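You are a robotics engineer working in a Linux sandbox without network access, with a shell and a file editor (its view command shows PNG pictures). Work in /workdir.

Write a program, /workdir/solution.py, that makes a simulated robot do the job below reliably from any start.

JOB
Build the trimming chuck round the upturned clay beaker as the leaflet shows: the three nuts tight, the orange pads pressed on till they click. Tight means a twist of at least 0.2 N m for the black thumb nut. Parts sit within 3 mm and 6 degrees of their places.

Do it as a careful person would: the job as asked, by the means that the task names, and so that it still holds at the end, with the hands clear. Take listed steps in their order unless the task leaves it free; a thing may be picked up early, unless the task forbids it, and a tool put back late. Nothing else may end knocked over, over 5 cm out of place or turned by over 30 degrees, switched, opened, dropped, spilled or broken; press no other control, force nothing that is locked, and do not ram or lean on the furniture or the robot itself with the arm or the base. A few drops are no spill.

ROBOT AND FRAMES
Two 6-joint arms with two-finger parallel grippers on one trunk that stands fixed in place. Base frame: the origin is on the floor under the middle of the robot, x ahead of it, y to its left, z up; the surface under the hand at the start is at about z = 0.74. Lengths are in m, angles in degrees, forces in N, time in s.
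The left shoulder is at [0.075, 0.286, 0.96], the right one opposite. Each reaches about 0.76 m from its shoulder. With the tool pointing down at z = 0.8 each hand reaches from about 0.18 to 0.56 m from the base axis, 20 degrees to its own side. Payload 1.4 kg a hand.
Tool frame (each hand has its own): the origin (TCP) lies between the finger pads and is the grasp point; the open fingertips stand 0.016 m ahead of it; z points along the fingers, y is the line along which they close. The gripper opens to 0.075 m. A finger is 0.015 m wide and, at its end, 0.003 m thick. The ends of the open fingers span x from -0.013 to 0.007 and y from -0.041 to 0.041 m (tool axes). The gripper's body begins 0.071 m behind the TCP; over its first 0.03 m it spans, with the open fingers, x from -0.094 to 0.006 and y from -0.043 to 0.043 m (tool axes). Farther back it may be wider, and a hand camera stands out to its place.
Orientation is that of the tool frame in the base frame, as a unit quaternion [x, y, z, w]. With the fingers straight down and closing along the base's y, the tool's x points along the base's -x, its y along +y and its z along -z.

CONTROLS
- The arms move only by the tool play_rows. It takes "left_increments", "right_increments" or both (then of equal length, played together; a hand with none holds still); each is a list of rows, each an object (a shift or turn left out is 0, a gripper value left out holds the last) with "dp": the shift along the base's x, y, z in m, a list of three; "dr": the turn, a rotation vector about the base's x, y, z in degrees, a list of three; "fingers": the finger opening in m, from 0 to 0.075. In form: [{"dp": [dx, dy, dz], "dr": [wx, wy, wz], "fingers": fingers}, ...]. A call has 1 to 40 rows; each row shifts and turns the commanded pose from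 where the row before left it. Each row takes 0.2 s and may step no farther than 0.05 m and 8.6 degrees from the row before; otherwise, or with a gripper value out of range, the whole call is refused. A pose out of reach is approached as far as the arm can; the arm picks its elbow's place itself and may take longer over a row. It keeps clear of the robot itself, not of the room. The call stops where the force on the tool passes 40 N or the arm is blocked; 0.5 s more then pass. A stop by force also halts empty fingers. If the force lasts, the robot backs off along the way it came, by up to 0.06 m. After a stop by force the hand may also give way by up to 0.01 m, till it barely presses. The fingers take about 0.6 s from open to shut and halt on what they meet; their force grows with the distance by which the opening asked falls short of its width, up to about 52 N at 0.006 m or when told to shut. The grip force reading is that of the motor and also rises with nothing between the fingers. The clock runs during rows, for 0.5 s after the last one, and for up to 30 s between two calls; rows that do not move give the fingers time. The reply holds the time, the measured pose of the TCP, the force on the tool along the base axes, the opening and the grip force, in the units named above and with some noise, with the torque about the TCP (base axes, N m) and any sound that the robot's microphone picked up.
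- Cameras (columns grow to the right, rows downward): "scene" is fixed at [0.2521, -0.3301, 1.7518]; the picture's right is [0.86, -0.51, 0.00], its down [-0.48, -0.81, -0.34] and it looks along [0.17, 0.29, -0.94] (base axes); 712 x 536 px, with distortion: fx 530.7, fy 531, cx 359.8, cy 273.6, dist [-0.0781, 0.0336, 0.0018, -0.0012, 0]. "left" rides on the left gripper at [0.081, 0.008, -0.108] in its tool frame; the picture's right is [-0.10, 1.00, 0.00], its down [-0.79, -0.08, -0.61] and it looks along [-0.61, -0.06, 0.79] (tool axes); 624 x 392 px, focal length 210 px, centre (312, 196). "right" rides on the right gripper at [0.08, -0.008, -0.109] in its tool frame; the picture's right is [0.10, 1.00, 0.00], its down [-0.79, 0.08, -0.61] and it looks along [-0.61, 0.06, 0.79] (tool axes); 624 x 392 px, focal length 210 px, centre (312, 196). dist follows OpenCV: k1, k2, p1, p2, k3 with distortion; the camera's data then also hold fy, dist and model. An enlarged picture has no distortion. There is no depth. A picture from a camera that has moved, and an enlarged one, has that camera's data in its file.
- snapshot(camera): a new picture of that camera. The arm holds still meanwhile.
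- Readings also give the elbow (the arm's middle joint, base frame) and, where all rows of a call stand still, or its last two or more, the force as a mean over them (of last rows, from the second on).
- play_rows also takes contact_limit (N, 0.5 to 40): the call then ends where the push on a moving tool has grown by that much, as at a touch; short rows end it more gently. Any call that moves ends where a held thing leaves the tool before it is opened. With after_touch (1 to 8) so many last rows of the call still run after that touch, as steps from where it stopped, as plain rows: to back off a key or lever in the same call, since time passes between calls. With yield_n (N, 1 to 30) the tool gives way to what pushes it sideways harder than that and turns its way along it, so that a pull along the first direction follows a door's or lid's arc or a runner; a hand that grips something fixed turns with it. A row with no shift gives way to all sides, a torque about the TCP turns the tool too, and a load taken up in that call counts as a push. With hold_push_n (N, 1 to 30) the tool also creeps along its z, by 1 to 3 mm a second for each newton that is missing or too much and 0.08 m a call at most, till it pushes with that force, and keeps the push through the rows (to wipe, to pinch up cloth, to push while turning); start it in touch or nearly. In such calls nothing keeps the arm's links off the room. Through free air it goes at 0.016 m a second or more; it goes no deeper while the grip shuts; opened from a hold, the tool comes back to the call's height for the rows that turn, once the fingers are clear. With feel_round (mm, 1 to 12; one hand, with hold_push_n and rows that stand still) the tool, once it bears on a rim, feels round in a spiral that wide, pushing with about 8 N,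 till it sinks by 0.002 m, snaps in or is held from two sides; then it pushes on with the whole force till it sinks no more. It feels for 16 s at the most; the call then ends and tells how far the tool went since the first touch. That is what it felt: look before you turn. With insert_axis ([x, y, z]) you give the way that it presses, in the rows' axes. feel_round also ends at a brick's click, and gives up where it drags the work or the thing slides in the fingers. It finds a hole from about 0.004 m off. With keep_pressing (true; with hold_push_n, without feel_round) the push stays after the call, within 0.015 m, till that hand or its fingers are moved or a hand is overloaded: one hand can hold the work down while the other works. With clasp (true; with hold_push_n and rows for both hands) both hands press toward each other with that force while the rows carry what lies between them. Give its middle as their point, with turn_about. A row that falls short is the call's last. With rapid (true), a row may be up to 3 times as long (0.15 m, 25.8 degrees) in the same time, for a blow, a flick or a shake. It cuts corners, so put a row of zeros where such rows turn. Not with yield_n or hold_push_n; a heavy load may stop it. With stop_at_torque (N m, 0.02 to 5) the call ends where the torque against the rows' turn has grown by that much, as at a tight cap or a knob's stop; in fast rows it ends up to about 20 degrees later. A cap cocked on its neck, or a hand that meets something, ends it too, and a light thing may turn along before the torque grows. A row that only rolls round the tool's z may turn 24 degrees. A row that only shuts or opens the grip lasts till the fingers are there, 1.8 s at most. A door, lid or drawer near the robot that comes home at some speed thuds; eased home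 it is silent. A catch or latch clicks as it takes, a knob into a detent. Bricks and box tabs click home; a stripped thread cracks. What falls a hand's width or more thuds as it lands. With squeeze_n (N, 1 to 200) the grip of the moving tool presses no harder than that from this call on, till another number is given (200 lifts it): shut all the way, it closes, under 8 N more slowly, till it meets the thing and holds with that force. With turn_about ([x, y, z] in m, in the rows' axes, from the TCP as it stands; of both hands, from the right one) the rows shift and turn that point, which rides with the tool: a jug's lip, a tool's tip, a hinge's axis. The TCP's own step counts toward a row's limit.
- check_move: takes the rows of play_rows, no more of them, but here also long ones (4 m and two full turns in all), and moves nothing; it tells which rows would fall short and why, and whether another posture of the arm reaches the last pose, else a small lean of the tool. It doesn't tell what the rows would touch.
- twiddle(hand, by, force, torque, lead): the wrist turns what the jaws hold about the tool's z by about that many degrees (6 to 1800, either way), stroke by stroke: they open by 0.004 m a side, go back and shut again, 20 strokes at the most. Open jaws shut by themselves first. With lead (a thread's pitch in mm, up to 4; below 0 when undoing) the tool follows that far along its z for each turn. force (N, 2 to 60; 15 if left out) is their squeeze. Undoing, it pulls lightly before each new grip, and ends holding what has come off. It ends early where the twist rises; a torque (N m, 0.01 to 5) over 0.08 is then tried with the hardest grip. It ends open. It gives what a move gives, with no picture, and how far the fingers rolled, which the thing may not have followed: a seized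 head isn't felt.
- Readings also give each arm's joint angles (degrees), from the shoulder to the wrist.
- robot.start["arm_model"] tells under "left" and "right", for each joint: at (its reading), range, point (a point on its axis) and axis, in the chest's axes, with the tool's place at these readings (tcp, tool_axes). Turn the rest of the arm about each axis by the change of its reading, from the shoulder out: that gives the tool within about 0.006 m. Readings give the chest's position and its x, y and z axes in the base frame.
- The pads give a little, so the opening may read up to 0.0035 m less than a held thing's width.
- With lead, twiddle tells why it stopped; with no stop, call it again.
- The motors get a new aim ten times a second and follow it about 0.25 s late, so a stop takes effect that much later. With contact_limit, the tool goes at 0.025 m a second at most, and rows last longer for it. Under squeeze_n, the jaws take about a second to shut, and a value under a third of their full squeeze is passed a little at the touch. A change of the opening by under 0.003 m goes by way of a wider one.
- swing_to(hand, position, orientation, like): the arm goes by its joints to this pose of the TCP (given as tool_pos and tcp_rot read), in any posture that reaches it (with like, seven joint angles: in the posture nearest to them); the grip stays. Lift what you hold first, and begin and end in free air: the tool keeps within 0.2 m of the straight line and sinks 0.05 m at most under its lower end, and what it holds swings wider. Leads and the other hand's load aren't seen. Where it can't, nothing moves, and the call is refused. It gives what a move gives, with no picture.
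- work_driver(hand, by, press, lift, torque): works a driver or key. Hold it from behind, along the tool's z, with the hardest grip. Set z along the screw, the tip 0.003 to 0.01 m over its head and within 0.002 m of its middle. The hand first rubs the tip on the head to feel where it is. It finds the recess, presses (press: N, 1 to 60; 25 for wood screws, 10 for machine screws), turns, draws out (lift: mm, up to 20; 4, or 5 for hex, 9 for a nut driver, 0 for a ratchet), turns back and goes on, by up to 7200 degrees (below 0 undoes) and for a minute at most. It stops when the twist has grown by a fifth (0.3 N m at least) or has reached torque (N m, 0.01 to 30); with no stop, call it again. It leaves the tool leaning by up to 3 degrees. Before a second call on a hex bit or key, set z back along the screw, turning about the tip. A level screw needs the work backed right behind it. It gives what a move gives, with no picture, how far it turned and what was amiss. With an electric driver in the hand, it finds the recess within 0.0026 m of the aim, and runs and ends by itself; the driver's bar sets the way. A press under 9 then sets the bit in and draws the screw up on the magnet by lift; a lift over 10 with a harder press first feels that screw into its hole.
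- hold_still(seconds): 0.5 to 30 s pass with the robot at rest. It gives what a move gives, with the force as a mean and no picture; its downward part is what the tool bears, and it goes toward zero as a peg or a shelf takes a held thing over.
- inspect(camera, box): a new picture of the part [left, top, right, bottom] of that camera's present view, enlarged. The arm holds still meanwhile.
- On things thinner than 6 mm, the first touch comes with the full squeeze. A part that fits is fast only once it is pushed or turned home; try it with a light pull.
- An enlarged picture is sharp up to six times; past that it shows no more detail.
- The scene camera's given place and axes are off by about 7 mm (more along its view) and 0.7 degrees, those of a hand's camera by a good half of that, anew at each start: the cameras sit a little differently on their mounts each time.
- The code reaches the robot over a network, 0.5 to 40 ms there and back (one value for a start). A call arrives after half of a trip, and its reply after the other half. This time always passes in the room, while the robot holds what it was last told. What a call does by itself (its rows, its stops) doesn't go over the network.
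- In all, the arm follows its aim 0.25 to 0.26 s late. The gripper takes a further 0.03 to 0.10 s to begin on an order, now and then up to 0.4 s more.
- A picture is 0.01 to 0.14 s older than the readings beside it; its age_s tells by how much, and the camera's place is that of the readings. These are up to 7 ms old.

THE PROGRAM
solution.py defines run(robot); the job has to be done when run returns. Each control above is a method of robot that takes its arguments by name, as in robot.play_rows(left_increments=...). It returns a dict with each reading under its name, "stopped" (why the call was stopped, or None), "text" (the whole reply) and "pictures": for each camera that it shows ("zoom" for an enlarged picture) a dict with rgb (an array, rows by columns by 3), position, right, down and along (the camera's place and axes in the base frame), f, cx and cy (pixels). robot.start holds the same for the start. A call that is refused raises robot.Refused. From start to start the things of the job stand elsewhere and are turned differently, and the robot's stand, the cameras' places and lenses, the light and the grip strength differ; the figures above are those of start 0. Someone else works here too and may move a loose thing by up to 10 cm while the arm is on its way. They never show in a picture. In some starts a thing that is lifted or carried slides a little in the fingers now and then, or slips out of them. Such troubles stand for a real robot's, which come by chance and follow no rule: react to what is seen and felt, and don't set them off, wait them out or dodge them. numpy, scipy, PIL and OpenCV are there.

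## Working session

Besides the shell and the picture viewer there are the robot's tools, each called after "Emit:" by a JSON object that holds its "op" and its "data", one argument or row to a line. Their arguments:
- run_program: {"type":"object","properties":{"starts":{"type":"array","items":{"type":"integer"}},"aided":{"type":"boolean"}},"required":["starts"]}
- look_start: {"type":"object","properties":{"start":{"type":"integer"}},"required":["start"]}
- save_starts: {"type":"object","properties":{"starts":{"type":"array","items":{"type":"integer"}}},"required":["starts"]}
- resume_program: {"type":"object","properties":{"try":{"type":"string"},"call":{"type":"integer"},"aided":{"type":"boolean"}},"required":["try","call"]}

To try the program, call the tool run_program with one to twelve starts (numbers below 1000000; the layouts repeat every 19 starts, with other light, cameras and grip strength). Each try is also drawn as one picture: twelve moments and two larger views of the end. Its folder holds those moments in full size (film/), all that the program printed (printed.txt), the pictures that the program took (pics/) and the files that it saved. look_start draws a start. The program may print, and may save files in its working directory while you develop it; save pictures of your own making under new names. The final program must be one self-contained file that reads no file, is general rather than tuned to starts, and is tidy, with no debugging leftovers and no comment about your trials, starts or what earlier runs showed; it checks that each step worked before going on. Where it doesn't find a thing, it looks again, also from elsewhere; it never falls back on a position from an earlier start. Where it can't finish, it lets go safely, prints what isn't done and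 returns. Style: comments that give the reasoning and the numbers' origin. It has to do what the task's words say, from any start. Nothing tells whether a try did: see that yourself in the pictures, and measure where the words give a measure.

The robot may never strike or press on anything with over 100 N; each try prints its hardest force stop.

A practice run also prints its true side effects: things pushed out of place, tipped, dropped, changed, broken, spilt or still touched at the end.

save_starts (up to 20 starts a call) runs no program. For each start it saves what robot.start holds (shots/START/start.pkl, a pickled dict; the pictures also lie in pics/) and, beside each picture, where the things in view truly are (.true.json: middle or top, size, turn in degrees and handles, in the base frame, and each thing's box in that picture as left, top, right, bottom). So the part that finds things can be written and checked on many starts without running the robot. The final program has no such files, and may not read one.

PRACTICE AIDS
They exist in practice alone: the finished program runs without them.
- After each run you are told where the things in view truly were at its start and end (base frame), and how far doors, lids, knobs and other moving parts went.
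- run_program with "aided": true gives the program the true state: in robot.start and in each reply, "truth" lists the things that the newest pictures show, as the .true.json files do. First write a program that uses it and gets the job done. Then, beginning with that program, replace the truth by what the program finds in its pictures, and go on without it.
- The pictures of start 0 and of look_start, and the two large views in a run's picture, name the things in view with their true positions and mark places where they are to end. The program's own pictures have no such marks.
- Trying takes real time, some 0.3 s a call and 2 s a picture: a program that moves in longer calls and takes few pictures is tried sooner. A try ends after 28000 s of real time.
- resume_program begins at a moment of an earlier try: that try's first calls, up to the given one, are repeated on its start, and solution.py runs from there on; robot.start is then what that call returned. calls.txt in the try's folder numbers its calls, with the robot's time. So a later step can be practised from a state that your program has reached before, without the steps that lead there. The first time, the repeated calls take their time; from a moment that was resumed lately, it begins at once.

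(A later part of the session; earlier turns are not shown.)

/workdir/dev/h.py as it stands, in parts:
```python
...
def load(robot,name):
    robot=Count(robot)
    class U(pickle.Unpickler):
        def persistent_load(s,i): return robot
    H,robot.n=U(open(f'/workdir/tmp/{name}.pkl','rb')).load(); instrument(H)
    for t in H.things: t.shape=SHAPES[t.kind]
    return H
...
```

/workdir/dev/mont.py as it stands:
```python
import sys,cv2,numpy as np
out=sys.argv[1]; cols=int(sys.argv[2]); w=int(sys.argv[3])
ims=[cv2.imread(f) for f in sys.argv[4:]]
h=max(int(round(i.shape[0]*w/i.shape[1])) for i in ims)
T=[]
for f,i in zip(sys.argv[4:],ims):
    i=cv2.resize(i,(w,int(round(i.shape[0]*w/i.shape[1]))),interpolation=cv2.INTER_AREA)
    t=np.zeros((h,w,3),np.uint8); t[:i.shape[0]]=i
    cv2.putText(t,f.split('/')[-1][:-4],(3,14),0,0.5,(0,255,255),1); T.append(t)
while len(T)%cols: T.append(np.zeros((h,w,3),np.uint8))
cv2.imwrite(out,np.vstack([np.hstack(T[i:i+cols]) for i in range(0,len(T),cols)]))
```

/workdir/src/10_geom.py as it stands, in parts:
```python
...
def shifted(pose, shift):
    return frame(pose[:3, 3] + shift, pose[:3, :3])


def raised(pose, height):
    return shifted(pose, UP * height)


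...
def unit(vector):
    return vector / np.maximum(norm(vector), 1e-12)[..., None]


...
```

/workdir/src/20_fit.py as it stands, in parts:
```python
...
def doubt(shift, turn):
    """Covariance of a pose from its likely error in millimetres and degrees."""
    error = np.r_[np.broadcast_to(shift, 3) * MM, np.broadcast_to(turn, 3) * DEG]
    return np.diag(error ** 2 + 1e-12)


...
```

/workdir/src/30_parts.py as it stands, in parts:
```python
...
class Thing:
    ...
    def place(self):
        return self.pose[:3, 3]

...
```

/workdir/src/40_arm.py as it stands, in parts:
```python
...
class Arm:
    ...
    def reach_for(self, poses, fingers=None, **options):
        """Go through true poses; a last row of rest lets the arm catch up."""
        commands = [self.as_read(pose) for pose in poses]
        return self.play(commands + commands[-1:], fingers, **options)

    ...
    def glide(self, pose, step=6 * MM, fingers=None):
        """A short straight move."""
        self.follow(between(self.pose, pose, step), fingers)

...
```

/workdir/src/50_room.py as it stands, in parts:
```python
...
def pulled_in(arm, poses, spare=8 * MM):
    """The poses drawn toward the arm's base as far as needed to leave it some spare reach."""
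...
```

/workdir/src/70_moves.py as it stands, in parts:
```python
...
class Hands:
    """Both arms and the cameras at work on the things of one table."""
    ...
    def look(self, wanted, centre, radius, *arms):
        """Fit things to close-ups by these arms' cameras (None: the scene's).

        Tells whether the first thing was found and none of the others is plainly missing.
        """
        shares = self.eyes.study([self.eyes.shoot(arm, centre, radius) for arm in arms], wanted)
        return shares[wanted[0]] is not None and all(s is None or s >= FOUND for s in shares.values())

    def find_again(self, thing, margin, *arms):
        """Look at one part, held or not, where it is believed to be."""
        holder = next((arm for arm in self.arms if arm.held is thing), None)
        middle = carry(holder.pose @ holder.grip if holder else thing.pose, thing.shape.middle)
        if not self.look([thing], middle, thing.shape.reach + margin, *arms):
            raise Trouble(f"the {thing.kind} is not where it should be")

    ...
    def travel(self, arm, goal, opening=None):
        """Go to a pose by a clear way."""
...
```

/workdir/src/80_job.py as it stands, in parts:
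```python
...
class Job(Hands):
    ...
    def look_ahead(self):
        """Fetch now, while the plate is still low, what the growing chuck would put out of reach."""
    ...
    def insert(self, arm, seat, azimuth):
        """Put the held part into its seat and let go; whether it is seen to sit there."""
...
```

Emit:
{"op": "run_program", "data": {
  "starts": [7,18,1,16]
}}

```text
start 7: the program ran to its end; ended at 915 s after 1012 calls; force stops 0; side effects: none; picture: runs/026_start7/film.png
truly, at the start (base frame, m): chuck plate middle [0.513, -0.165, 0.77], turned -90.0 degrees; centre pin middle [0.346, -0.295, 0.763], turned 102.0 degrees; centring cone middle [0.423, -0.589, 0.752], turned 93.0 degrees; leather-hard beaker middle [0.332, -0.416, 0.792], turned 73.0 degrees; trimming spinner middle [0.671, -0.386, 0.749], turned 113.0 degrees; chuck slider middle [0.487, 0.122, 0.751], turned 92.0 degrees; chuck rod middle [0.484, -0.428, 0.781], turned -113.0 degrees; chuck slider middle [0.683, -0.272, 0.751], turned -78.0 degrees; chuck rod middle [0.467, -0.469, 0.781], turned -113.0 degrees; chuck slider middle [0.454, 0.026, 0.751], turned 141.0 degrees; chuck rod middle [0.45, -0.51, 0.781], turned -113.0 degrees; black thumb nut middle [0.329, -0.075, 0.747], turned 175.0 degrees; chuck pad middle [0.621, 0.066, 0.749], turned 154.0 degrees; black thumb nut middle [0.313, -0.183, 0.747], turned -119.0 degrees; chuck pad middle [0.656, 0.156, 0.749], turned -75.0 degrees; black thumb nut middle [0.593, 0.147, 0.747], turned 8.0 degrees
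truly, at the end (base frame, m): chuck plate middle [0.513, -0.165, 0.77], turned -90.0 degrees; leather-hard beaker middle [0.513, -0.164, 0.828], turned 114.0 degrees; trimming spinner middle [0.512, -0.164, 0.89], turned 137.0 degrees; chuck slider middle [0.586, -0.165, 0.787], turned 0.0 degrees; chuck rod middle [0.489, -0.208, 0.816], turned -39.0 degrees; chuck slider middle [0.477, -0.228, 0.787], turned -120.0 degrees; chuck rod middle [0.563, -0.165, 0.816], turned -87.0 degrees; chuck slider middle [0.477, -0.103, 0.787], turned 120.0 degrees; black thumb nut middle [0.605, -0.165, 0.801], turned 146.0 degrees; chuck pad middle [0.563, -0.165, 0.848], turned 89.0 degrees; black thumb nut middle [0.467, -0.085, 0.801], turned -160.0 degrees; chuck pad middle [0.488, -0.122, 0.848], turned -115.0 degrees; black thumb nut middle [0.467, -0.245, 0.801], turned -63.0 degrees; chuck pad middle [0.489, -0.208, 0.848], turned -135.0 degrees; cone holder middle [0.45, 0.55, 0.746], turned -90.0 degrees
!! slider 1: the pad is not where it should be
!! spinner: the spinner will not go in
   final spinner [0.8 0.5] 0.2
===== None call 1010 t 902.8

start 18: the program ran to its end; ended at 889 s after 857 calls; force stops 0; side effects: none; picture: runs/026_start18/film.png
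truly, at the start (base frame, m): chuck plate middle [0.575, -0.121, 0.77], turned -87.0 degrees; centre pin middle [0.295, -0.28, 0.763], turned -166.0 degrees; centring cone middle [0.746, -0.375, 0.752], turned -86.0 degrees; leather-hard beaker middle [0.494, -0.51, 0.792], turned -37.0 degrees; trimming spinner middle [0.74, -0.047, 0.749], turned 124.0 degrees; chuck slider middle [0.408, 0.252, 0.751], turned 87.0 degrees; chuck rod middle [0.469, -0.335, 0.781], turned -88.0 degrees; chuck slider middle [0.342, 0.073, 0.751], turned 53.0 degrees; chuck rod middle [0.471, -0.379, 0.781], turned -88.0 degrees; chuck slider middle [0.407, -0.175, 0.751], turned -169.0 degrees; chuck rod middle [0.473, -0.423, 0.781], turned -88.0 degrees; black thumb nut middle [0.595, 0.205, 0.747], turned -11.0 degrees; chuck pad middle [0.513, 0.098, 0.749], turned -159.0 degrees; black thumb nut middle [0.356, 0.171, 0.747], turned -62.0 degrees; chuck pad middle [0.627, 0.1, 0.749], turned -44.0 degrees; black thumb nut middle [0.582, 0.031, 0.747], turned -19.0 degrees
truly, at the end (base frame, m): chuck plate middle [0.575, -0.121, 0.77], turned -88.0 degrees; centring cone middle [0.576, -0.12, 0.788], turned -15.0 degrees; leather-hard beaker middle [0.576, -0.121, 0.828], turned 8.0 degrees; trimming spinner middle [0.742, -0.044, 0.749], turned 123.0 degrees; chuck slider middle [0.542, -0.185, 0.787], turned -118.0 degrees; chuck slider middle [0.648, -0.117, 0.787], turned 1.0 degrees; chuck rod middle [0.549, -0.079, 0.816], turned -53.0 degrees; chuck slider middle [0.537, -0.06, 0.787], turned 123.0 degrees; chuck rod middle [0.553, -0.164, 0.816], turned -14.0 degrees; black thumb nut middle [0.526, -0.043, 0.801], turned -36.0 degrees; chuck pad middle [0.549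, -0.079, 0.848], turned 176.0 degrees; black thumb nut middle [0.667, -0.117, 0.801], turned -102.0 degrees; chuck pad middle [0.553, -0.164, 0.848], turned -10.0 degrees; black thumb nut middle [0.532, -0.202, 0.801], turned -5.0 degrees; chuck pad middle [0.626, -0.118, 0.848], turned -124.0 degrees; rod block middle [0.47, -0.357, 0.752], turned -88.0 degrees
!! slider 1: the spinner is not where it should be
!! pad 1: the pad is not where it should be
!! spinner: no hand can take the spinner
!! spinner: no hand can take the spinner
!! spinner: no hand can take the spinner
!! spinner: no hand can take the spinner
    raise Trouble(f"no hand can take the {thing.kind}")
lib.Trouble: no hand can take the spinner

start 1: the program ran to its end; ended at 895 s after 763 calls; force stops 0; side effects: none; picture: runs/026_start1/film.png
truly, at the start (base frame, m): chuck plate middle [0.57, -0.101, 0.77], turned -89.0 degrees; centre pin middle [0.546, -0.289, 0.763], turned -7.0 degrees; centring cone middle [0.388, -0.296, 0.752], turned -158.0 degrees; leather-hard beaker middle [0.458, -0.53, 0.792], turned 28.0 degrees; trimming spinner middle [0.738, -0.334, 0.749], turned -63.0 degrees; chuck slider middle [0.356, 0.002, 0.751], turned 71.0 degrees; chuck rod middle [0.475, -0.318, 0.781], turned -90.0 degrees; chuck slider middle [0.643, 0.157, 0.751], turned 60.0 degrees; chuck rod middle [0.475, -0.362, 0.781], turned -90.0 degrees; chuck slider middle [0.48, 0.23, 0.751], turned 116.0 degrees; chuck rod middle [0.475, -0.406, 0.781], turned -90.0 degrees; black thumb nut middle [0.685, 0.058, 0.747], turned 74.0 degrees; chuck pad middle [0.726, -0.21, 0.749], turned 154.0 degrees; black thumb nut middle [0.392, -0.083, 0.747], turned 104.0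 degrees; chuck pad middle [0.315, 0.157, 0.749], turned -107.0 degrees; black thumb nut middle [0.449, 0.12, 0.747], turned -84.0 degrees
truly, at the end (base frame, m): chuck plate middle [0.57, -0.101, 0.77], turned -89.0 degrees; leather-hard beaker middle [0.572, -0.101, 0.828], turned 79.0 degrees; trimming spinner middle [0.572, -0.101, 0.89], turned -38.0 degrees; chuck slider middle [0.643, -0.1, 0.787], turned 0.0 degrees; chuck slider middle [0.535, -0.164, 0.787], turned -120.0 degrees; chuck slider middle [0.533, -0.039, 0.787], turned 120.0 degrees; chuck rod middle [0.546, -0.144, 0.816], turned -25.0 degrees; black thumb nut middle [0.525, -0.181, 0.801], turned 25.0 degrees; chuck pad middle [0.546, -0.144, 0.848], turned -172.0 degrees; black thumb nut middle [0.523, -0.022, 0.801], turned 100.0 degrees; chuck pad middle [0.621, -0.1, 0.848], turned -167.0 degrees; black thumb nut middle [0.662, -0.1, 0.801], turned -114.0 degrees; chuck pad middle [0.545, -0.059, 0.848], turned 136.0 degrees
!! spinner: the spinner will not go in
   final spinner [0.6 0.2] 0.2
===== None call 761 t 881.2

start 16: the program ran to its end; ended at 968 s after 942 calls; force stops 0; side effects: none; picture: runs/026_start16/film.png
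truly, at the start (base frame, m): chuck plate middle [0.585, -0.265, 0.77], turned 88.0 degrees; centre pin middle [0.442, -0.193, 0.763], turned -85.0 degrees; centring cone middle [0.323, -0.542, 0.752], turned 165.0 degrees; leather-hard beaker middle [0.567, -0.494, 0.792], turned 92.0 degrees; trimming spinner middle [0.325, -0.444, 0.749], turned 172.0 degrees; chuck slider middle [0.517, 0.017, 0.751], turned -107.0 degrees; chuck rod middle [0.425, -0.418, 0.781], turned -90.0 degrees; chuck slider middle [0.45, -0.075, 0.751], turned 130.0 degrees; chuck rod middle [0.425, -0.462, 0.781], turned -90.0 degrees; chuck slider middle [0.234, -0.024, 0.751], turned -30.0 degrees; chuck rod middle [0.425, -0.506, 0.781], turned -90.0 degrees; black thumb nut middle [0.365, -0.28, 0.747], turned -106.0 degrees; chuck pad middle [0.637, 0.057, 0.749], turned -95.0 degrees; black thumb nut middle [0.371, 0.151, 0.747], turned 145.0 degrees; chuck pad middle [0.346, -0.142, 0.749], turned -140.0 degrees; black thumb nut middle [0.443, 0.008, 0.747], turned 91.0 degrees
truly, at the end (base frame, m): chuck plate middle [0.585, -0.265, 0.77], turned 88.0 degrees; centre pin middle [0.585, -0.265, 0.785], turned -97.0 degrees; leather-hard beaker middle [0.587, -0.265, 0.828], turned 117.0 degrees; trimming spinner middle [0.587, -0.266, 0.89], turned -143.0 degrees; chuck slider middle [0.62, -0.329, 0.787], turned -63.0 degrees; chuck slider middle [0.623, -0.203, 0.787], turned 60.0 degrees; chuck rod middle [0.536, -0.262, 0.816], turned -65.0 degrees; chuck slider middle [0.513, -0.262, 0.787], turned 180.0 degrees; black thumb nut middle [0.629, -0.345, 0.801], turned -116.0 degrees; chuck pad middle [0.536, -0.262, 0.848], turned -125.0 degrees; black thumb nut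 middle [0.493, -0.262, 0.801], turned 95.0 degrees; chuck pad middle [0.612, -0.223, 0.848], turned -115.0 degrees; black thumb nut middle [0.633, -0.186, 0.801], turned 68.0 degrees; chuck pad middle [0.61, -0.309, 0.848], turned 37.0 degrees; rod block middle [0.425, -0.44, 0.752], turned -90.0 degrees; cone holder middle [0.45, 0.5, 0.746], turned -90.0 degrees
!! nut 1: the nut is not where it should be
!! rod 2: the rod is not where it should be
   final spinner [0.5 0.4] 0.1
===== None call 940 t 954.6
```

```bash
cd /workdir; for n in 7 18; do echo "#### $n"; grep -v "^  find" runs/026_start$n/log.txt | cut -c1-190 | sed -n 1,32p; done
```

```text
#### 7
[5] look {'plate': 0.88}
[72] look {'plate': 0.86} ld[ -4.79 -10.31   3.1   -0.38   0.42  -2.07]
[76] look {'plate': 0.91} rd[-3.75 -3.99  3.02  1.83 -0.35 -0.28]
MISSING {} cal [array([ 5.03, -2.21, -1.76]), array([ 6.46,  0.24, -6.23])]
===== slider 1 call 218 t 45.1
SAVED s_026_start7_218 at call 218
drag pad 4.0 right [ 0.87  0.04 -0.5 ] [-0.5  -0.02 -0.87] [-6.22 -6.14 28.25] [-30.64  25.71   0.  ]
[220] look {'pad': 0.88} rd[ 0.89 -6.23 -7.89 -0.48  0.48 -0.07] padd[-1.93  2.05  0.01 -0.01  0.   -0.01]
[222] look {'pad': 0.96} rd[-0.53 -1.52  0.82 -0.07 -0.04 -0.04] padd[ 1.56  2.33 -0.06  0.01  0.01 -0.18]
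   bear 0.0 [-0.5 -0.2  0.1] [-3.3 -2.3  2.6] [-0.6 -0.2  0.1]
   bear -1.5 [0.1 0.3 1.8] [ 3.7  2.6 -0.9] [0.2 0.3 0.3]
   bear -3.0 [0.4 0.4 2.5] [-3.7 -2.1  2.3] [ 0.5  0.4 -0.5]
   bear -4.5 [1.1 0.6 3.9] [0.  0.7 1.5] [ 1.2  0.6 -0.6]
   slid [-0.2  0.7 -1.1] [ 3.3  1.8 -1.6]
[231] look {'pad': 0.12} rd[0. 0. 0. 0. 0. 0.] padd[0. 0. 0. 0. 0. 0.]
!! slider 1: the pad is not where it should be
[313] look {'plate': 0.8} ld[-0.43  0.13  0.76  0.04 -0.01 -0.1 ]
[315] look {'plate': 0.86} rd[-0.03 -0.01  0.19 -0.04 -0.01  0.04]
MISSING {} cal [array([ 5.03, -2.21, -1.76]), array([ 6.46,  0.24, -6.23])]
===== slider 1 call 322 t 106.8
SAVED s_026_start7_322 at call 322
plan slider 2.01 right 33 65 -25 0.0 [0.49 0.09 0.74] [ 0.56 -0.17  0.78]
[324] look {'slider': 0.92} rd[-0.72 -0.61 -1.91 -0.31  0.01 -0.  ] sliderd[ 0.98  1.76  0.02  0.01  0.   -0.25]
[326] look {'slider': 0.89} rd[ 0.05 -0.03 -0.36 -0.16 -0.2  -0.01] sliderd[-0.06  0.39  0.03  0.03  0.02 -0.01]
[328] look {'slider': 0.81} rd[ 0.04  0.14 -0.09 -0.15 -0.16 -0.01] sliderd[-0.12 -0.17  0.01  0.04  0.03  0.04]
[331] look {'slider': 0.89} rd[0. 0. 0. 0. 0. 0.] sliderd[ 1.12  1.14 21.45  0.19 -0.82  0.47]
[335] look {'plate': 0.82} ld[ 0.48  9.22 -0.23 -0.02 -0.46  0.42] rd[ 1.14  0.08  1.25  0.09 -0.14  0.13]
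[337] look {'slider': 0.82} ld[-0.16  0.09 -0.22 -0.03 -0.03  0.07] rd[-0.59 -0.16  0.34  0.13 -0.04  0.22] sliderd[  70.42 -268.08   54.85    1.73    1.94  -92.1 ]
[340] look {'slider': 0.72} ld[-0.33 -0.04 -0.1  -0.01 -0.01  0.04] rd[-0.27 -0.71  0.46  0.08  0.09 -0.07] sliderd[  1.21  -2.25 -13.25  -1.36  -0.02  -0.09]
   at [ 1.  27.1] 0.3 lag [-0.5 -0.  -0.2]
   lowered -0.1 [-0.3 -0.3  4.8]
[350] look {'slider': 0.79} ld[-0.22  0.04  0.03 -0.01  0.01 -0.02] rd[ 0.19  0.91  0.63  0.06 -0.12  0.28] sliderd[  0.65   1.03 -26.6   -1.76   0.02   0.19]
#### 18
[5] look {'plate': 0.88}
[72] look {'plate': 0.85} ld[ 6.74 -5.7   0.12  2.38  0.34 -0.97]
[76] look {'plate': 0.91} rd[ 3.95 -7.87 -5.2  -0.55  2.22 -2.09]
MISSING {} cal [array([ 4.3 ,  0.57, -2.  ]), array([-2.21, -1.69, -0.46])]
===== slider 1 call 95 t 34.3
SAVED s_026_start18_95 at call 95
drag spinner 7.4 right [ 0.73  0.26 -0.63] [-0.59 -0.21 -0.78] [-13.26  -5.7   31.49] [-55.    95.26   0.  ]
[97] look {'spinner': 0.94} rd[ 2.78 -3.08  1.33 -0.04  0.02  0.36] spinnerd[ 0.16 -0.6  -0.   -0.01 -0.   -0.04]
[99] look {'spinner': 0.91} rd[ 0.24 -0.19 -0.79 -0.12  0.21 -0.04] spinnerd[-1.78  1.52  0.04  0.01 -0.02  0.02]
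   bear 0.0 [-0.5 -0.1  0.6] [-3.6 -1.8  1.6] [-0.5 -0.1  0.6]
   bear -1.5 [-0.2 -0.   1.3] [-4.4 -2.3  1.7] [-0.2 -0.  -0.2]
   bear -3.0 [0.9 0.1 2.5] [-5.1 -2.4  2.3] [ 1.   0.1 -0.5]
   bear -4.5 [1.1 0.9 3.9] [-2.  -1.7  2.3] [ 1.2  0.9 -0.6]
   slid [-1.   1.5  0.2] [-0.2  0.6 -0.3]
[108] look {'spinner': 0.01} rd[0. 0. 0. 0. 0. 0.] spinnerd[0. 0. 0. 0. 0. 0.]
!! slider 1: the spinner is not where it should be
[187] look {'plate': 0.85} ld[ 0.21 -0.12  0.09  0.13  0.07  0.03]
[189] look {'plate': 0.91} rd[ 0.09 -0.36 -0.06 -0.11  0.   -0.19]
MISSING {} cal [array([ 4.3 ,  0.57, -2.  ]), array([-2.21, -1.69, -0.46])]
===== slider 1 call 196 t 95.1
SAVED s_026_start18_196 at call 196
plan slider 1.6 right 33 60 10 0.0 [0.33 0.05 0.74] [ 0.63 -0.13  0.78]
[198] look {'slider': 0.88} rd[-0.79 -1.59 -3.41 -0.26  0.17  0.01] sliderd[-0.21  4.02  0.03 -0.   -0.   -0.2 ]
[200] look {'slider': 0.86} rd[ 0.25  0.09 -0.47 -0.11 -0.09 -0.  ] sliderd[-0.53  0.14  0.03  0.01  0.01  0.07]
[202] look {'slider': 0.82} rd[-0.09  0.26  0.21 -0.13 -0.03  0.01] sliderd[ 0.38 -0.76 -0.02  0.03  0.   -0.22]
[206] look {'slider': 0.87} rd[0. 0. 0. 0. 0. 0.] sliderd[-0.16  0.11 24.56  0.72  1.05 -1.04]
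[210] look {'plate': 0.86} ld[ 3.35  1.34 -2.38 -0.19 -0.23 -0.44] rd[-0.5  -1.21  0.63  0.2  -0.1   0.19]
[212] look {'slider': 0.79} ld[-0.02  0.28  0.03  0.01  0.01  0.05] rd[ 0.41 -0.06 -0.12  0.04  0.06  0.11] sliderd[ 296.51 -182.22   50.15   -1.06   -0.41  -49.59]
[215] look {'slider': 0.76} ld[-0.15  0.02  0.04 -0.   -0.01  0.03] rd[-0.16 -0.37  0.32 -0.09 -0.02 -0.15] sliderd[  0.5    1.3  -11.4   -0.4   -0.11  -0.47]
   at [ 0.4 27.3] 0.2 lag [ 0.   0.5 -0. ]
   lowered -0.3 [ 0.2 -0.8  4.4]
[225] look {'slider': 0.76} ld[-0.06 -0.11  0.09  0.01 -0.    0.  ] rd[ 0.06  1.11  0.46 -0.05 -0.13 -0.  ] sliderd[  1.08   0.1  -27.07  -0.99  -0.29   0.11]
```

```bash
cd /workdir; for n in 7 1 16 18; do echo "#### $n"; grep -B7 "^!!" runs/026_start$n/log.txt | cut -c1-200 | head -40; done
```

```text
#### 7
[222] look {'pad': 0.96} rd[-0.53 -1.52  0.82 -0.07 -0.04 -0.04] padd[ 1.56  2.33 -0.06  0.01  0.01 -0.18]
   bear 0.0 [-0.5 -0.2  0.1] [-3.3 -2.3  2.6] [-0.6 -0.2  0.1]
   bear -1.5 [0.1 0.3 1.8] [ 3.7  2.6 -0.9] [0.2 0.3 0.3]
   bear -3.0 [0.4 0.4 2.5] [-3.7 -2.1  2.3] [ 0.5  0.4 -0.5]
   bear -4.5 [1.1 0.6 3.9] [0.  0.7 1.5] [ 1.2  0.6 -0.6]
   slid [-0.2  0.7 -1.1] [ 3.3  1.8 -1.6]
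[231] look {'pad': 0.12} rd[0. 0. 0. 0. 0. 0.] padd[0. 0. 0. 0. 0. 0.]
!! slider 1: the pad is not where it should be
--
[940] look {'spinner': 0.92} ld[-0.04 -0.03  0.07 -0.01 -0.01 -0.  ] rd[ 0.18  0.49  0.59 -0.    0.07 -0.07] spinnerd[ 1.24  0.42 -0.16  0.23 -0.32 -0.08]
   at [1.6 0.7] 0.2 lag [1.2 0.1 3.1]
[943] look {'spinner': 0.9} ld[-0.    0.01  0.01  0.01 -0.    0.01] rd[-0.12  0.11 -0.84 -0.06  0.06 -0.01] spinnerd[-1.28 -0.38  0.74 -0.14  0.22 -0.03]
   at [0.2 1.4] 0.2 lag [ 0.2  0.1 -0.6]
   lowered -0.3 [ 1.4 -0.   4.2]
[948] look {'spinner': 0.92} ld[-0.03 -0.01 -0.01  0.    0.   -0.  ] rd[ 0.07  0.67  1.14  0.05  0.03 -0.09] spinnerd[ 1.48  0.38 -0.78  0.18 -0.21 -0.13]
   at [1.7 0.6] 0.2 lag [ 1.3 -0.1  4. ]
!! spinner: the spinner will not go in
#### 1
[690] look {'spinner': 0.81} ld[ 0.01 -0.   -0.01  0.    0.   -0.  ] rd[ 0.43 -0.13  0.77  0.06 -0.01 -0.21] spinnerd[ 3.42  1.57 -0.86  0.2  -1.04 -0.16]
   at [4.2 0.2] 1.5 lag [2.3 1.7 4.4]
[693] look {'spinner': 0.82} ld[ 0.05 -0.    0.05  0.    0.01  0.01] rd[-1.07  0.75 -1.06 -0.06 -0.07 -0.09] spinnerd[-3.55 -1.31  0.1  -0.42  1.11 -0.14]
   at [1.  0.3] 0.3 lag [ 0.5  0.2 -1.3]
   lowered -0.9 [2.6 1.7 4.8]
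[698] look {'spinner': 0.8} ld[-0.08  0.02 -0.02 -0.    0.   -0.01] rd[ 0.21  0.73  0.94  0.1   0.01 -0.18] spinnerd[ 3.6   1.92 -0.27  0.4  -0.9   0.27]
   at [4.6 0.1] 1.3 lag [2.8 1.9 4.8]
!! spinner: the spinner will not go in
#### 16
   at [0.8 1.2] 1.1 lag [-0.8  0.9  5.5]
[337] look {'slider': 0.82} ld[ 0.2   0.15 -0.04  0.02 -0.   -0.07] rd[-0.04  0.15 -0.39  0.18  0.   -0.1 ] sliderd[ 0.71 -0.42 -0.79  0.62 -0.14 -0.59]
   final slider 2 [1.1 1.2] 0.7
===== nut 1 call 337 t 311.8
SAVED s_026_start16_337 at call 337
plan nut 2.63 right 30 40 10 0.0 [0.44 0.02 0.74] [ 0.62 -0.19  0.79]
[340] look {'nut': 0.01} rd[0. 0. 0. 0. 0. 0.] nutd[0. 0. 0. 0. 0. 0.]
!! nut 1: the nut is not where it should be
--
   at [0.3 0.3] 0.5 lag [-0.2  0.3  3.2]
[733] look {'rod': 0.97} ld[-0.16  0.06  0.07  0.02  0.01 -0.01] rd[-0.27 -0.02 -0.5  -0.06  0.1  -0.04] rodd[-0.58  0.1  -0.35  0.03  0.59 -0.  ]
   final rod 3 [0.3 0.6] 0.0
===== rod 2 call 733 t 688.3
SAVED s_026_start16_733 at call 733
plan rod 1.78 right 30 -30 0 0.0 [ 0.41 -0.52  0.75] [ 0.52 -0.26  0.78]
[735] look {'rod': 0.02} rd[0. 0. 0. 0. 0. 0.] rodd[0. 0. 0. 0. 0. 0.]
!! rod 2: the rod is not where it should be
#### 18
[99] look {'spinner': 0.91} rd[ 0.24 -0.19 -0.79 -0.12  0.21 -0.04] spinnerd[-1.78  1.52  0.04  0.01 -0.02  0.02]
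   bear 0.0 [-0.5 -0.1  0.6] [-3.6 -1.8  1.6] [-0.5 -0.1  0.6]
   bear -1.5 [-0.2 -0.   1.3] [-4.4 -2.3  1.7] [-0.2 -0.  -0.2]
   bear -3.0 [0.9 0.1 2.5] [-5.1 -2.4  2.3] [ 1.   0.1 -0.5]
   bear -4.5 [1.1 0.9 3.9] [-2.  -1.7  2.3] [ 1.2  0.9 -0.6]
   slid [-1.   1.5  0.2] [-0.2  0.6 -0.3]
[108] look {'spinner': 0.01} rd[0. 0. 0. 0. 0. 0.] spinnerd[0. 0. 0. 0. 0. 0.]
!! slider 1: the spinner is not where it should be
--
[690] look {'pad': 0.81} ld[ 0.02  0.    0.03 -0.01  0.01  0.02] rd[ 0.41  0.08  0.61  0.05  0.37 -0.09] padd[  0.72  -0.32 -15.9   -0.01   0.05  -0.04]
   at [1.  0.3] 0.1 lag [-0.  -0.1  3.9]
   press [-0.3 -0.3  6.3] [-7.6 -2.6  5.8] heard: snap
[696] look {'pad': 0.8} ld[ 0.05 -0.03 -0.02  0.01  0.    0.01] rd[-2.3   2.63 -4.73  0.48  0.83  0.34] padd[ 0.68 -3.15 -1.8  -0.02 -0.45 -0.01]
   final pad 1 [ 4.  -0.9] 0.3
plan pad 8.69 right 36 0 0 0.006500000000000001 [ 0.63 -0.13  0.84] [ 0.63 -0.13  0.84]
[698] look {'pad': None} rd[-0.24 -0.72  0.29  0.03  0.03  0.05] padd[0. 0. 0. 0. 0. 0.]
!! pad 1: the pad is not where it should be
--
[785] look {'pad': 0.97} ld[-0.11  0.08  0.04  0.01 -0.03 -0.02] rd[ 0.38 -0.33  0.93  0.15 -0.08 -0.04] padd[  0.96  -0.79 -16.24   0.54  -0.19   0.17]
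   at [0.1 0.5] 0.5 lag [0.4 0.  3.5]
   press [-0.5  0.9  6. ] [-1.5 -2.3  8.8] heard: snap
[791] look {'pad': 0.95} ld[-0.1   0.08  0.02  0.01 -0.    0.01] rd[ 0.12 -0.41 -1.39  0.1   0.18  0.05] padd[ 0.14 -0.33 -0.99 -0.94 -0.45  0.01]
   final pad 3 [0.  0.6] 0.3
===== spinner call 791 t 787.9
SAVED s_026_start18_791 at call 791
!! spinner: no hand can take the spinner
  find[scene] rack [(0.91, 0.474, -0.367)]
  find[scene] spinner [(0.96, 0.75, -0.053)]
[805] look {'plate': 0.89} ld[ 0.13  0.16 -1.04  0.06 -0.08 -0.02]
[807] look {'plate': 0.91} rd[ 0.94 -1.4  -0.5   0.05 -0.18  0.03]
MISSING {} cal [array([ 4.3 ,  0.57, -2.  ]), array([-2.21, -1.69, -0.46])]
===== spinner call 813 t 826.3
SAVED s_026_start18_813 at call 813
!! spinner: no hand can take the spinner
  find[scene] rack [(0.89, 0.474, -0.367)]
  find[scene] spinner [(0.96, 0.75, -0.053)]
[827] look {'plate': 0.87} ld[ 0.34  0.51 -0.7   0.01 -0.06  0.03]
[829] look {'plate': 0.9} rd[ 0.89 -1.36 -0.42  0.05 -0.18  0.03]
MISSING {} cal [array([ 4.3 ,  0.57, -2.  ]), array([-2.21, -1.69, -0.46])]
===== spinner call 835 t 857.4
```

```bash
cd /workdir; python dev/mont.py tmp/m.jpg 1 1100 runs/026_start18/L0690.jpg runs/026_start18/L0696.jpg runs/026_start16/L0735.jpg; grep -n "find" runs/026_start16/log.txt | cut -c1-170 | grep -E "rod|rack|nut"; sed -n '/===== pad 1/,/===== spinner/p' runs/026_start18/log.txt | cut -c1-170 | head -40
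```

```text
3:  find[scene] rack [(0.67, 0.408, -0.457)]
9:  find[scene] nut [(0.93, 0.353, -0.273), (0.88, 0.439, 0.015), (0.86, 0.371, 0.162)]
107:  find[scene] rack [(0.7, 0.408, -0.448)]
112:  find[scene] nut [(0.93, 0.353, -0.273), (0.86, 0.37, 0.162), (0.86, 0.458, -0.036)]
116:  find[left] rod [(0.96, 0.406, -0.408), (0.71, 0.405, -0.498)]
117:  find[left] rod [(0.75, 0.411, -0.516), (0.75, 0.413, -0.426), (0.7, 0.412, -0.471)]
274:  find[scene] rack [(0.78, 0.409, -0.438)]
275:  find[scene] rod [(0.86, 0.409, -0.458)]
===== pad 1 call 663 t 609.5
SAVED s_026_start18_663 at call 663
plan pad 5.52 right 30 50 5 0.0 [0.42 0.13 0.74] [ 0.63 -0.13  0.84]
[666] look {'pad': 0.92} rd[-0.06  0.05 -1.23 -0.03 -0.22  0.  ] padd[ 0.63 -0.89  0.03  0.    0.02  0.03]
[668] look {'pad': 0.92} rd[-0.05  0.07 -0.49 -0.09 -0.11  0.02] padd[ 0.29 -0.46  0.05  0.02  0.02 -2.25]
[670] look {'pad': 0.92} rd[-0.01 -0.    0.18  0.   -0.06  0.01] padd[ 0.02  0.   -0.02 -0.    0.01 -0.68]
[674] look {'pad': 0.92} rd[0. 0. 0. 0. 0. 0.] padd[-0.85 -1.31 23.53 -0.07  0.25  0.02]
[678] look {'plate': 0.88} ld[ 0.74 -0.03  1.94  0.24  0.13  0.11] rd[-1.84  1.03 -0.53  0.04 -0.24  0.41]
[680] look {'pad': 0.82} ld[-0.15  0.18 -0.14 -0.05 -0.    0.02] rd[ 0.13  0.14  0.63 -0.01  0.06  0.  ] padd[ 208.61 -251.19  103.95    0.09   -0.87  -44.87]
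[683] look {'pad': 0.89} ld[-0.03 -0.02 -0.1  -0.02  0.03  0.  ] rd[ 0.04 -0.24 -0.67 -0.01 -0.12 -0.19] padd[  1.06  -1.14 -12.4    0.07   0.42  -0.46]
   at [ 0.7 16.2] 0.2 lag [ 0.3 -0.1  0.7]
   lowered -0.7 [ 0.  -0.2  3.8]
[690] look {'pad': 0.81} ld[ 0.02  0.    0.03 -0.01  0.01  0.02] rd[ 0.41  0.08  0.61  0.05  0.37 -0.09] padd[  0.72  -0.32 -15.9   -0.01   0.05  -0.04]
   at [1.  0.3] 0.1 lag [-0.  -0.1  3.9]
   press [-0.3 -0.3  6.3] [-7.6 -2.6  5.8] heard: snap
[696] look {'pad': 0.8} ld[ 0.05 -0.03 -0.02  0.01  0.    0.01] rd[-2.3   2.63 -4.73  0.48  0.83  0.34] padd[ 0.68 -3.15 -1.8  -0.02 -0.45 -0.01]
   final pad 1 [ 4.  -0.9] 0.3
plan pad 8.69 right 36 0 0 0.006500000000000001 [ 0.63 -0.13  0.84] [ 0.63 -0.13  0.84]
[698] look {'pad': None} rd[-0.24 -0.72  0.29  0.03  0.03  0.05] padd[0. 0. 0. 0. 0. 0.]
!! pad 1: the pad is not where it should be
  find[scene] rack [(0.91, 0.473, -0.365)]
  find[scene] pad [(0.99, 0.521, 0.092), (0.94, 0.633, -0.127), (0.91, 0.636, 0.092)]
  find[scene] spinner [(0.98, 0.75, -0.053)]
[715] look {'plate': 0.86} ld[-0.38  0.12 -0.28  0.1  -0.06  0.18]
[717] look {'plate': 0.89} rd[ 0.73 -0.3   0.03  0.02 -0.17  0.05]
MISSING {} cal [array([ 4.3 ,  0.57, -2.  ]), array([-2.21, -1.69, -0.46])]
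===== pad 1 call 723 t 698.1
SAVED s_026_start18_723 at call 723
===== pad 2 call 723 t 698.1
SAVED s_026_start18_723 at call 723
plan pad 2.7 left 42 -25 -50 0.0 [0.52 0.09 0.74] [ 0.55 -0.09  0.84]
[725] look {'pad': 0.89} ld[-0.34 -0.49 -0.5  -0.47 -0.34 -0.15] padd[ 0.25 -1.83  0.13 -0.02  0.   -0.02]
[727] look {'pad': 0.91} ld[ 0.07 -0.16 -0.24  0.02 -0.02  0.03] padd[-0.53  0.74  0.02 -0.    0.   -4.58]
[729] look {'pad': 0.95} ld[ 0.14  0.4  -0.1  -0.08 -0.    0.  ] padd[-0.91 -1.76  0.01  0.02  0.   -3.84]
[733] look {'pad': 0.88} ld[-0.07  0.1  -0.16  0.22  0.27  0.05] padd[ 0.77 -0.57 22.4   0.36  0.41  0.15]
[737] look {'plate': 0.85} ld[ 0.37  0.58 -0.47  0.26 -0.03  0.06] rd[-0.31 -0.79  0.73  0.29  0.05 -0.31]
[739] look {'pad': 0.87} ld[ 0.16 -0.1  -0.19 -0.04  0.04  0.09] rd[-0.29 -0.1  -0.03  0.06 -0.07 -0.  ] padd[  33.14 -173.46  103.97   -0.49   -0.38  -23.55]
[742] look {'pad': 0.9} ld[ 0.06 -0.55  0.35 -0.03  0.04  0.  ] rd[-0.05 -0.06  0.15 -0.11  0.   -0.  ] padd[  1.58  -1.76 -10.27  -0.14   0.15  -0.  ]
   at [ 0.7 17.3] 0.2 lag [ 0.5 -0.3  0.7]
   lowered -0.1 [ 1.4 -0.6  3.3]
```

View /workdir/tmp/m.jpg

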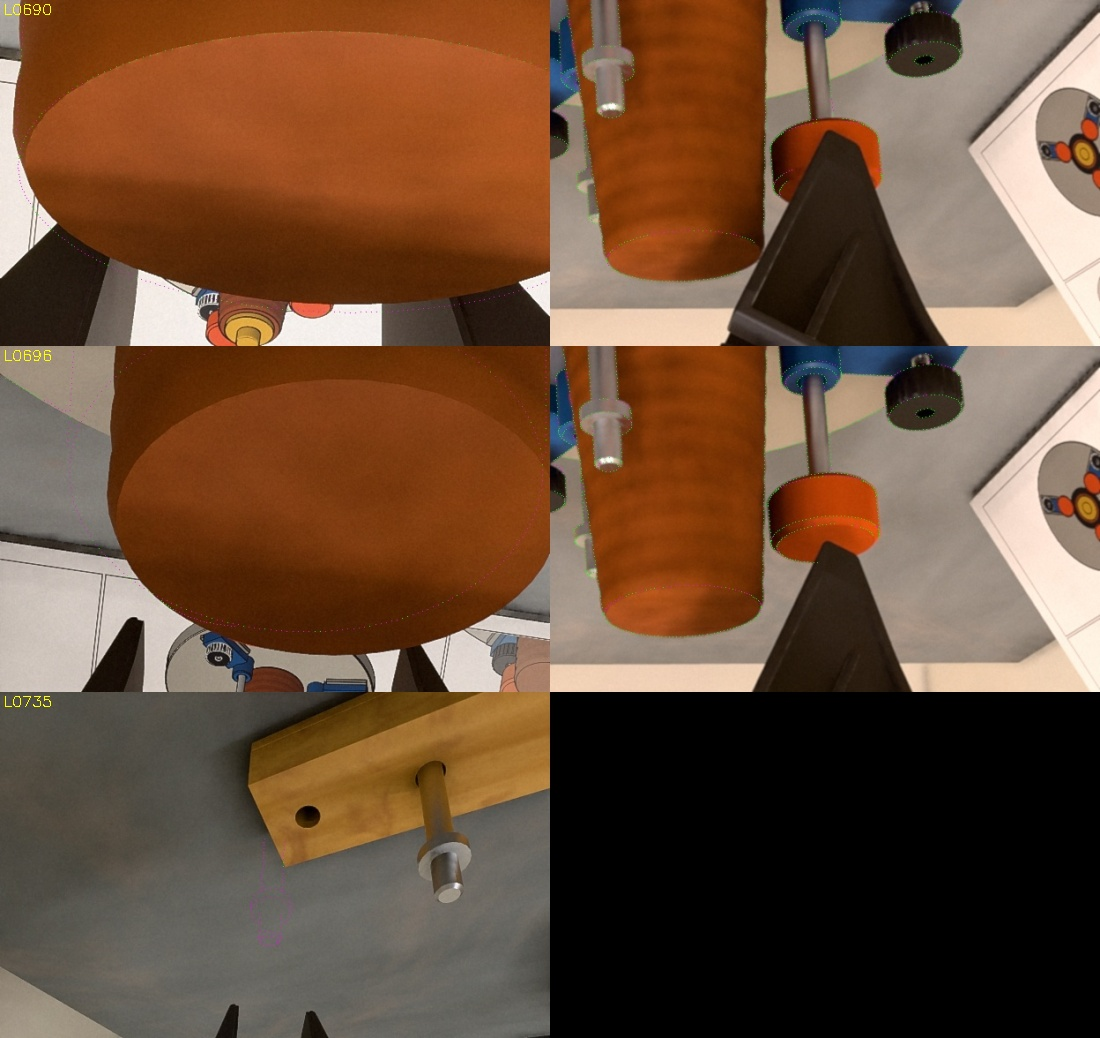

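```bash
cd /workdir; cat > solution.py <<'EOF'
import sys; sys.path.insert(0,'/workdir/dev')
from h2 import *
def run(robot):
    H=load(robot,'s_026_start18_95')
    def slide(self, arm, thing, bearing, shifts):
        self.travel(arm, pulled_in(arm, [raised(thing.pose @ bearing, 30 * MM)])[0], 40 * MM)
        way=unit(shifts[-1])
        for lag in (6,10,16):
            self.find_again(thing, 25 * MM, arm)
            arm.glide(raised(thing.pose @ bearing, 8 * MM))
            self.find_again(thing, 10 * MM, arm)
            pose = thing.pose @ bearing
            arm.glide(raised(pose, 4 * MM), fingers=0.0)
            for height in np.arange(0, -25, -2) * MM:
                arm.reach_for([raised(pose, height)])
                if arm.lag[2] > lag * MM: break
            print("   bear", round(height / MM, 1), np.round(arm.lag[:3] / MM, 1), arm.force, np.round(gap(arm.pose, pose)[:3] / MM, 1))
            p0=thing.place.copy()
            for d in (3,6,10):
                arm.reach_for([shifted(pose, way*d*MM + UP * height)]*2)
                thing.spread=doubt((5,5,.2),(.1,.1,5))
                H.look([thing],thing.middle,0.04,arm)
                print("   slid",d, np.round(arm.lag[:3] / MM, 1), arm.force,'tool',gap(arm.pose,pose)[:3]/MM,'moved',(thing.place-p0)/MM)
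            arm.reach_for([shifted(pose, way*10*MM + UP * rise * MM) for rise in (0, 3, 6)])
            arm.glide(pulled_in(arm, [raised(arm.pose, 25 * MM)])[0], fingers=40 * MM)
            thing.spread=doubt((5,5,.2),(.1,.1,5))
        raise SystemError
    Hands.slide=slide
    try: H.look_ahead()
    except SystemError: pass
EOF
```

```text
(no output)
```

Emit:
{"op": "resume_program", "data": {
  "try": "026_start18",
  "call": 95
}}

```text
start 18: the program ran to its end; ended at 94 s after 60 calls; force stops 0; side effects: none; picture: runs/027_start18/film.png
truly, at the start (base frame, m): chuck plate middle [0.575, -0.121, 0.77], turned -87.0 degrees; centre pin middle [0.295, -0.28, 0.763], turned -166.0 degrees; centring cone middle [0.746, -0.375, 0.752], turned -86.0 degrees; leather-hard beaker middle [0.494, -0.51, 0.792], turned -37.0 degrees; trimming spinner middle [0.74, -0.047, 0.749], turned 124.0 degrees; chuck slider middle [0.408, 0.252, 0.751], turned 87.0 degrees; chuck rod middle [0.469, -0.335, 0.781], turned -88.0 degrees; chuck slider middle [0.342, 0.073, 0.751], turned 53.0 degrees; chuck rod middle [0.471, -0.379, 0.781], turned -88.0 degrees; chuck slider middle [0.407, -0.175, 0.751], turned -169.0 degrees; chuck rod middle [0.473, -0.423, 0.781], turned -88.0 degrees; black thumb nut middle [0.595, 0.205, 0.747], turned -11.0 degrees; chuck pad middle [0.513, 0.098, 0.749], turned -159.0 degrees; black thumb nut middle [0.356, 0.171, 0.747], turned -62.0 degrees; chuck pad middle [0.627, 0.1, 0.749], turned -44.0 degrees; black thumb nut middle [0.582, 0.031, 0.747], turned -19.0 degrees
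truly, at the end (base frame, m): chuck plate middle [0.575, -0.121, 0.77], turned -87.0 degrees; centre pin middle [0.295, -0.28, 0.763], turned -166.0 degrees; centring cone middle [0.746, -0.375, 0.752], turned -86.0 degrees; leather-hard beaker middle [0.494, -0.51, 0.792], turned -37.0 degrees; trimming spinner middle [0.742, -0.046, 0.749], turned 124.0 degrees; chuck slider middle [0.408, 0.252, 0.751], turned 87.0 degrees; chuck rod middle [0.469, -0.335, 0.781], turned -88.0 degrees; chuck slider middle [0.342, 0.073, 0.751], turned 53.0 degrees; chuck rod middle [0.471, -0.379, 0.781], turned -88.0 degrees; chuck slider middle [0.407, -0.175, 0.751], turned -169.0 degrees; chuck rod middle [0.473, -0.423, 0.781], turned -88.0 degrees; black thumb nut middle [0.595, 0.205, 0.747], turned -11.0 degrees; chuck pad middle [0.513, 0.098, 0.749], turned -159.0 degrees; black thumb nut middle [0.356, 0.171, 0.747], turned -62.0 degrees; chuck pad middle [0.627, 0.1, 0.749], turned -44.0 degrees; black thumb nut middle [0.582, 0.031, 0.747], turned -19.0 degrees
3 1.8 6.7] [-5.6 -3.1  2.4] [ 3.5  1.9 -1.4]
[107] look {'spinner': 0.89} rd[ 1.02 -0.04  0.48 -0.    0.09  0.11] spinnerd[ 3.01  1.6  -0.02 -0.   -0.01  0.05]
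   slid 3 [5.  1.4 7.4] [4.9 2.1 0.9] tool [ 4.75  3.97 -0.38] moved [ 3.01  1.6  -0.02]
[109] look {'spinner': 0.89} rd[ 0.16 -0.1  -0.08 -0.01  0.04  0.04] spinnerd[-0.04  0.04  0.01  0.   -0.01  0.03]
   slid 6 [6.1 1.4 7.9] [ 6.3  2.4 -0.2] tool [ 3.5   6.56 -0.44] moved [ 2.98  1.65 -0.01]
[111] look {'spinner': 0.88} rd[ 0.2  -0.16  0.07  0.03 -0.    0.07] spinnerd[ 0.01 -0.12 -0.01 -0.01  0.   -0.  ]
   slid 10 [5.5 1.5 7.7] [-2.4 -1.9  1.5] tool [ 1.02 10.03 -0.46] moved [ 2.99  1.53 -0.02]
[114] look {'spinner': 0.91} rd[ 0.33 -0.98 -1.12  0.09 -0.02  0.29] spinnerd[ 1.14 -1.68  0.04 -0.01  0.    0.  ]
[116] look {'spinner': 0.85} rd[-0.1   0.31  0.25 -0.    0.05  0.06] spinnerd[ 0.52 -2.83 -0.01  0.   -0.01  0.  ]
   bear -12.0 [ 4.8  2.3 10.6] [4.7 2.3 0.8] [ 5.3  2.4 -1.7]
[126] look {'spinner': 0.93} rd[ 0.43 -0.21  1.52  0.04  0.01 -0.01] spinnerd[-0.7   3.43 -0.06 -0.   -0.    0.47]
   slid 3 [ 5.5  2.  10.2] [-5.3 -2.9  2.8] tool [ 4.87  4.5  -0.66] moved [-0.7   3.43 -0.06]
[128] look {'spinner': 0.92} rd[ 0.03 -0.17 -0.09 -0.03  0.02  0.02] spinnerd[-0.28  0.93  0.01  0.   -0.01  0.02]
   slid 6 [ 6.   0.9 11.9] [-5.  -2.3  2.4] tool [ 3.46  6.03 -0.53] moved [-0.98  4.36 -0.05]
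[130] look {'spinner': 0.89} rd[-0.02 -0.01 -0.08 -0.03 -0.02 -0.01] spinnerd[-0.09  0.29  0.01  0.01  0.   -0.03]
   slid 10 [ 6.8  1.  11.8] [1.7 0.8 1.3] tool [ 2.28  9.81 -0.58] moved [-1.07  4.65 -0.04]
[133] look {'spinner': 0.92} rd[ 0.43 -0.51 -1.23  0.04 -0.03  0.21] spinnerd[ 1.13 -1.51  0.05 -0.01  0.    0.  ]
[135] look {'spinner': 0.87} rd[-0.11  0.35  0.07 -0.    0.1   0.08] spinnerd[ 0.49 -3.47 -0.    0.   -0.01  0.02]
   bear -20.0 [ 8.8  3.8 17.3] [5.8 2.8 2.1] [ 9.5  4.  -3.2]
[149] look {'spinner': 0.9} rd[ 0.09 -0.3   1.46  0.09  0.03 -0.03] spinnerd[-0.54  4.13 -0.06 -0.01 -0.    0.52]
   slid 3 [ 9.6  3.9 18. ] [ 0.8 -0.3  2.8] tool [ 8.91  6.37 -1.05] moved [-0.54  4.13 -0.06]
[151] look {'spinner': 0.91} rd[ 0.04 -0.03  0.48 -0.05 -0.    0.02] spinnerd[-0.68  0.73 -0.08  0.01  0.   -3.87]
   slid 6 [10.5  2.5 18.4] [2.  0.3 3.4] tool [ 8.24  7.79 -1.58] moved [-1.22  4.86 -0.14]
[153] look {'spinner': 0.92} rd[ 0.02 -0.08 -0.   -0.01  0.01 -0.01] spinnerd[-0.2   1.07  0.    0.   -0.    0.01]
   slid 10 [11.3  0.4 19.6] [7.  1.2 3.5] tool [ 6.94  9.19 -0.93] moved [-1.42  5.92 -0.14]
```

```bash
cd /workdir; ls runs/026_start16/pics | head -30 | tr '\n' ' '; grep -n "rack" runs/02[346]*/log.txt | cut -c1-120 | awk -F: '{print $1, $3}' | sed 's/runs\///; s/\/log.txt//' | head -40; sed -n 1,12p runs/026_start16/calls.txt | cut -c1-150
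```

```text
000_left.json 000_left.png 000_right.json 000_right.png 000_scene.json 000_scene.png 004_zoom.json 004_zoom.png 005_zoom.json 005_zoom.png 006_zoom.json 006_zoom.png 007_zoom.json 007_zoom.png 008_zoom.json 008_zoom.png 009_zoom.json 009_zoom.png 010_zoom.json 010_zoom.png 014_zoom.json 014_zoom.png 015_zoom.json 015_zoom.png 016_zoom.json 016_zoom.png 017_zoom.json 017_zoom.png 018_zoom.json 018_zoom.png 023_start1   find[scene] rack [(0.92, 0.464, -0.342)]
023_start10   find[scene] rack [(0.94, 0.491, 0.1)]
023_start2   find[scene] rack [(0.99, 0.352, -0.33)]
023_start3   find[scene] rack [(0.93, 0.475, -0.334)]
023_start4   find[scene] rack [(0.92, 0.441, -0.389)]
023_start5   find[scene] rack [(0.88, 0.372, -0.369)]
023_start6   find[scene] rack [(0.92, 0.3, -0.274)]
023_start7   find[scene] rack [(0.87, 0.473, -0.457)]
023_start8   find[scene] rack [(0.95, 0.418, -0.375)]
023_start9   find[scene] rack [(0.91, 0.393, -0.41)]
024_start11   find[scene] rack [(0.8, 0.451, -0.411)]
024_start12   find[scene] rack [(0.92, 0.368, -0.261)]
024_start13   find[scene] rack [(0.84, 0.456, -0.338)]
024_start14   find[scene] rack [(0.98, 0.373, -0.264)]
024_start15   find[scene] rack [(0.78, 0.421, -0.316)]
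024_start16   find[right] rack [(0.86, 0.411, -0.433)]
024_start17   find[scene] rack [(0.99, 0.468, -0.29)]
024_start18   find[scene] rack [(0.9, 0.473, -0.367)]
026_start1   find[scene] rack [(0.91, 0.464, -0.342)]
026_start1   find[scene] rack [(0.9, 0.463, -0.344)]
026_start16   find[scene] rack [(0.67, 0.408, -0.457)]
026_start16   find[scene] rack [(0.7, 0.408, -0.448)]
026_start16   find[scene] rack [(0.78, 0.409, -0.438)]
026_start18   find[scene] rack [(0.9, 0.473, -0.367)]
026_start18   find[scene] rack [(0.92, 0.473, -0.365)]
026_start18   find[scene] rack [(0.91, 0.473, -0.365)]
026_start18   find[scene] rack [(0.91, 0.474, -0.367)]
026_start18   find[scene] rack [(0.89, 0.474, -0.367)]
026_start18   find[scene] rack [(0.91, 0.474, -0.367)]
026_start7   find[scene] rack [(0.86, 0.473, -0.457)]
026_start7   find[scene] rack [(0.85, 0.473, -0.457)]
026_start7   find[scene] rack [(0.89, 0.473, -0.457)]
1 3.6 s play_rows
2 7.2 s play_rows
3 7.3 s inspect
4 7.6 s inspect
5 8.1 s inspect
6 8.5 s inspect
7 9.0 s inspect
8 9.4 s inspect
9 9.8 s inspect
10 11.2 s play_rows
11 12.3 s play_rows
12 12.4 s inspect
```

```bash
cd /workdir; python dev/mont.py tmp/m.jpg 2 620 runs/026_start16/pics/004_zoom.png runs/026_start16/pics/0{08,09,10}_zoom.png
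```

```text
(no output)
```

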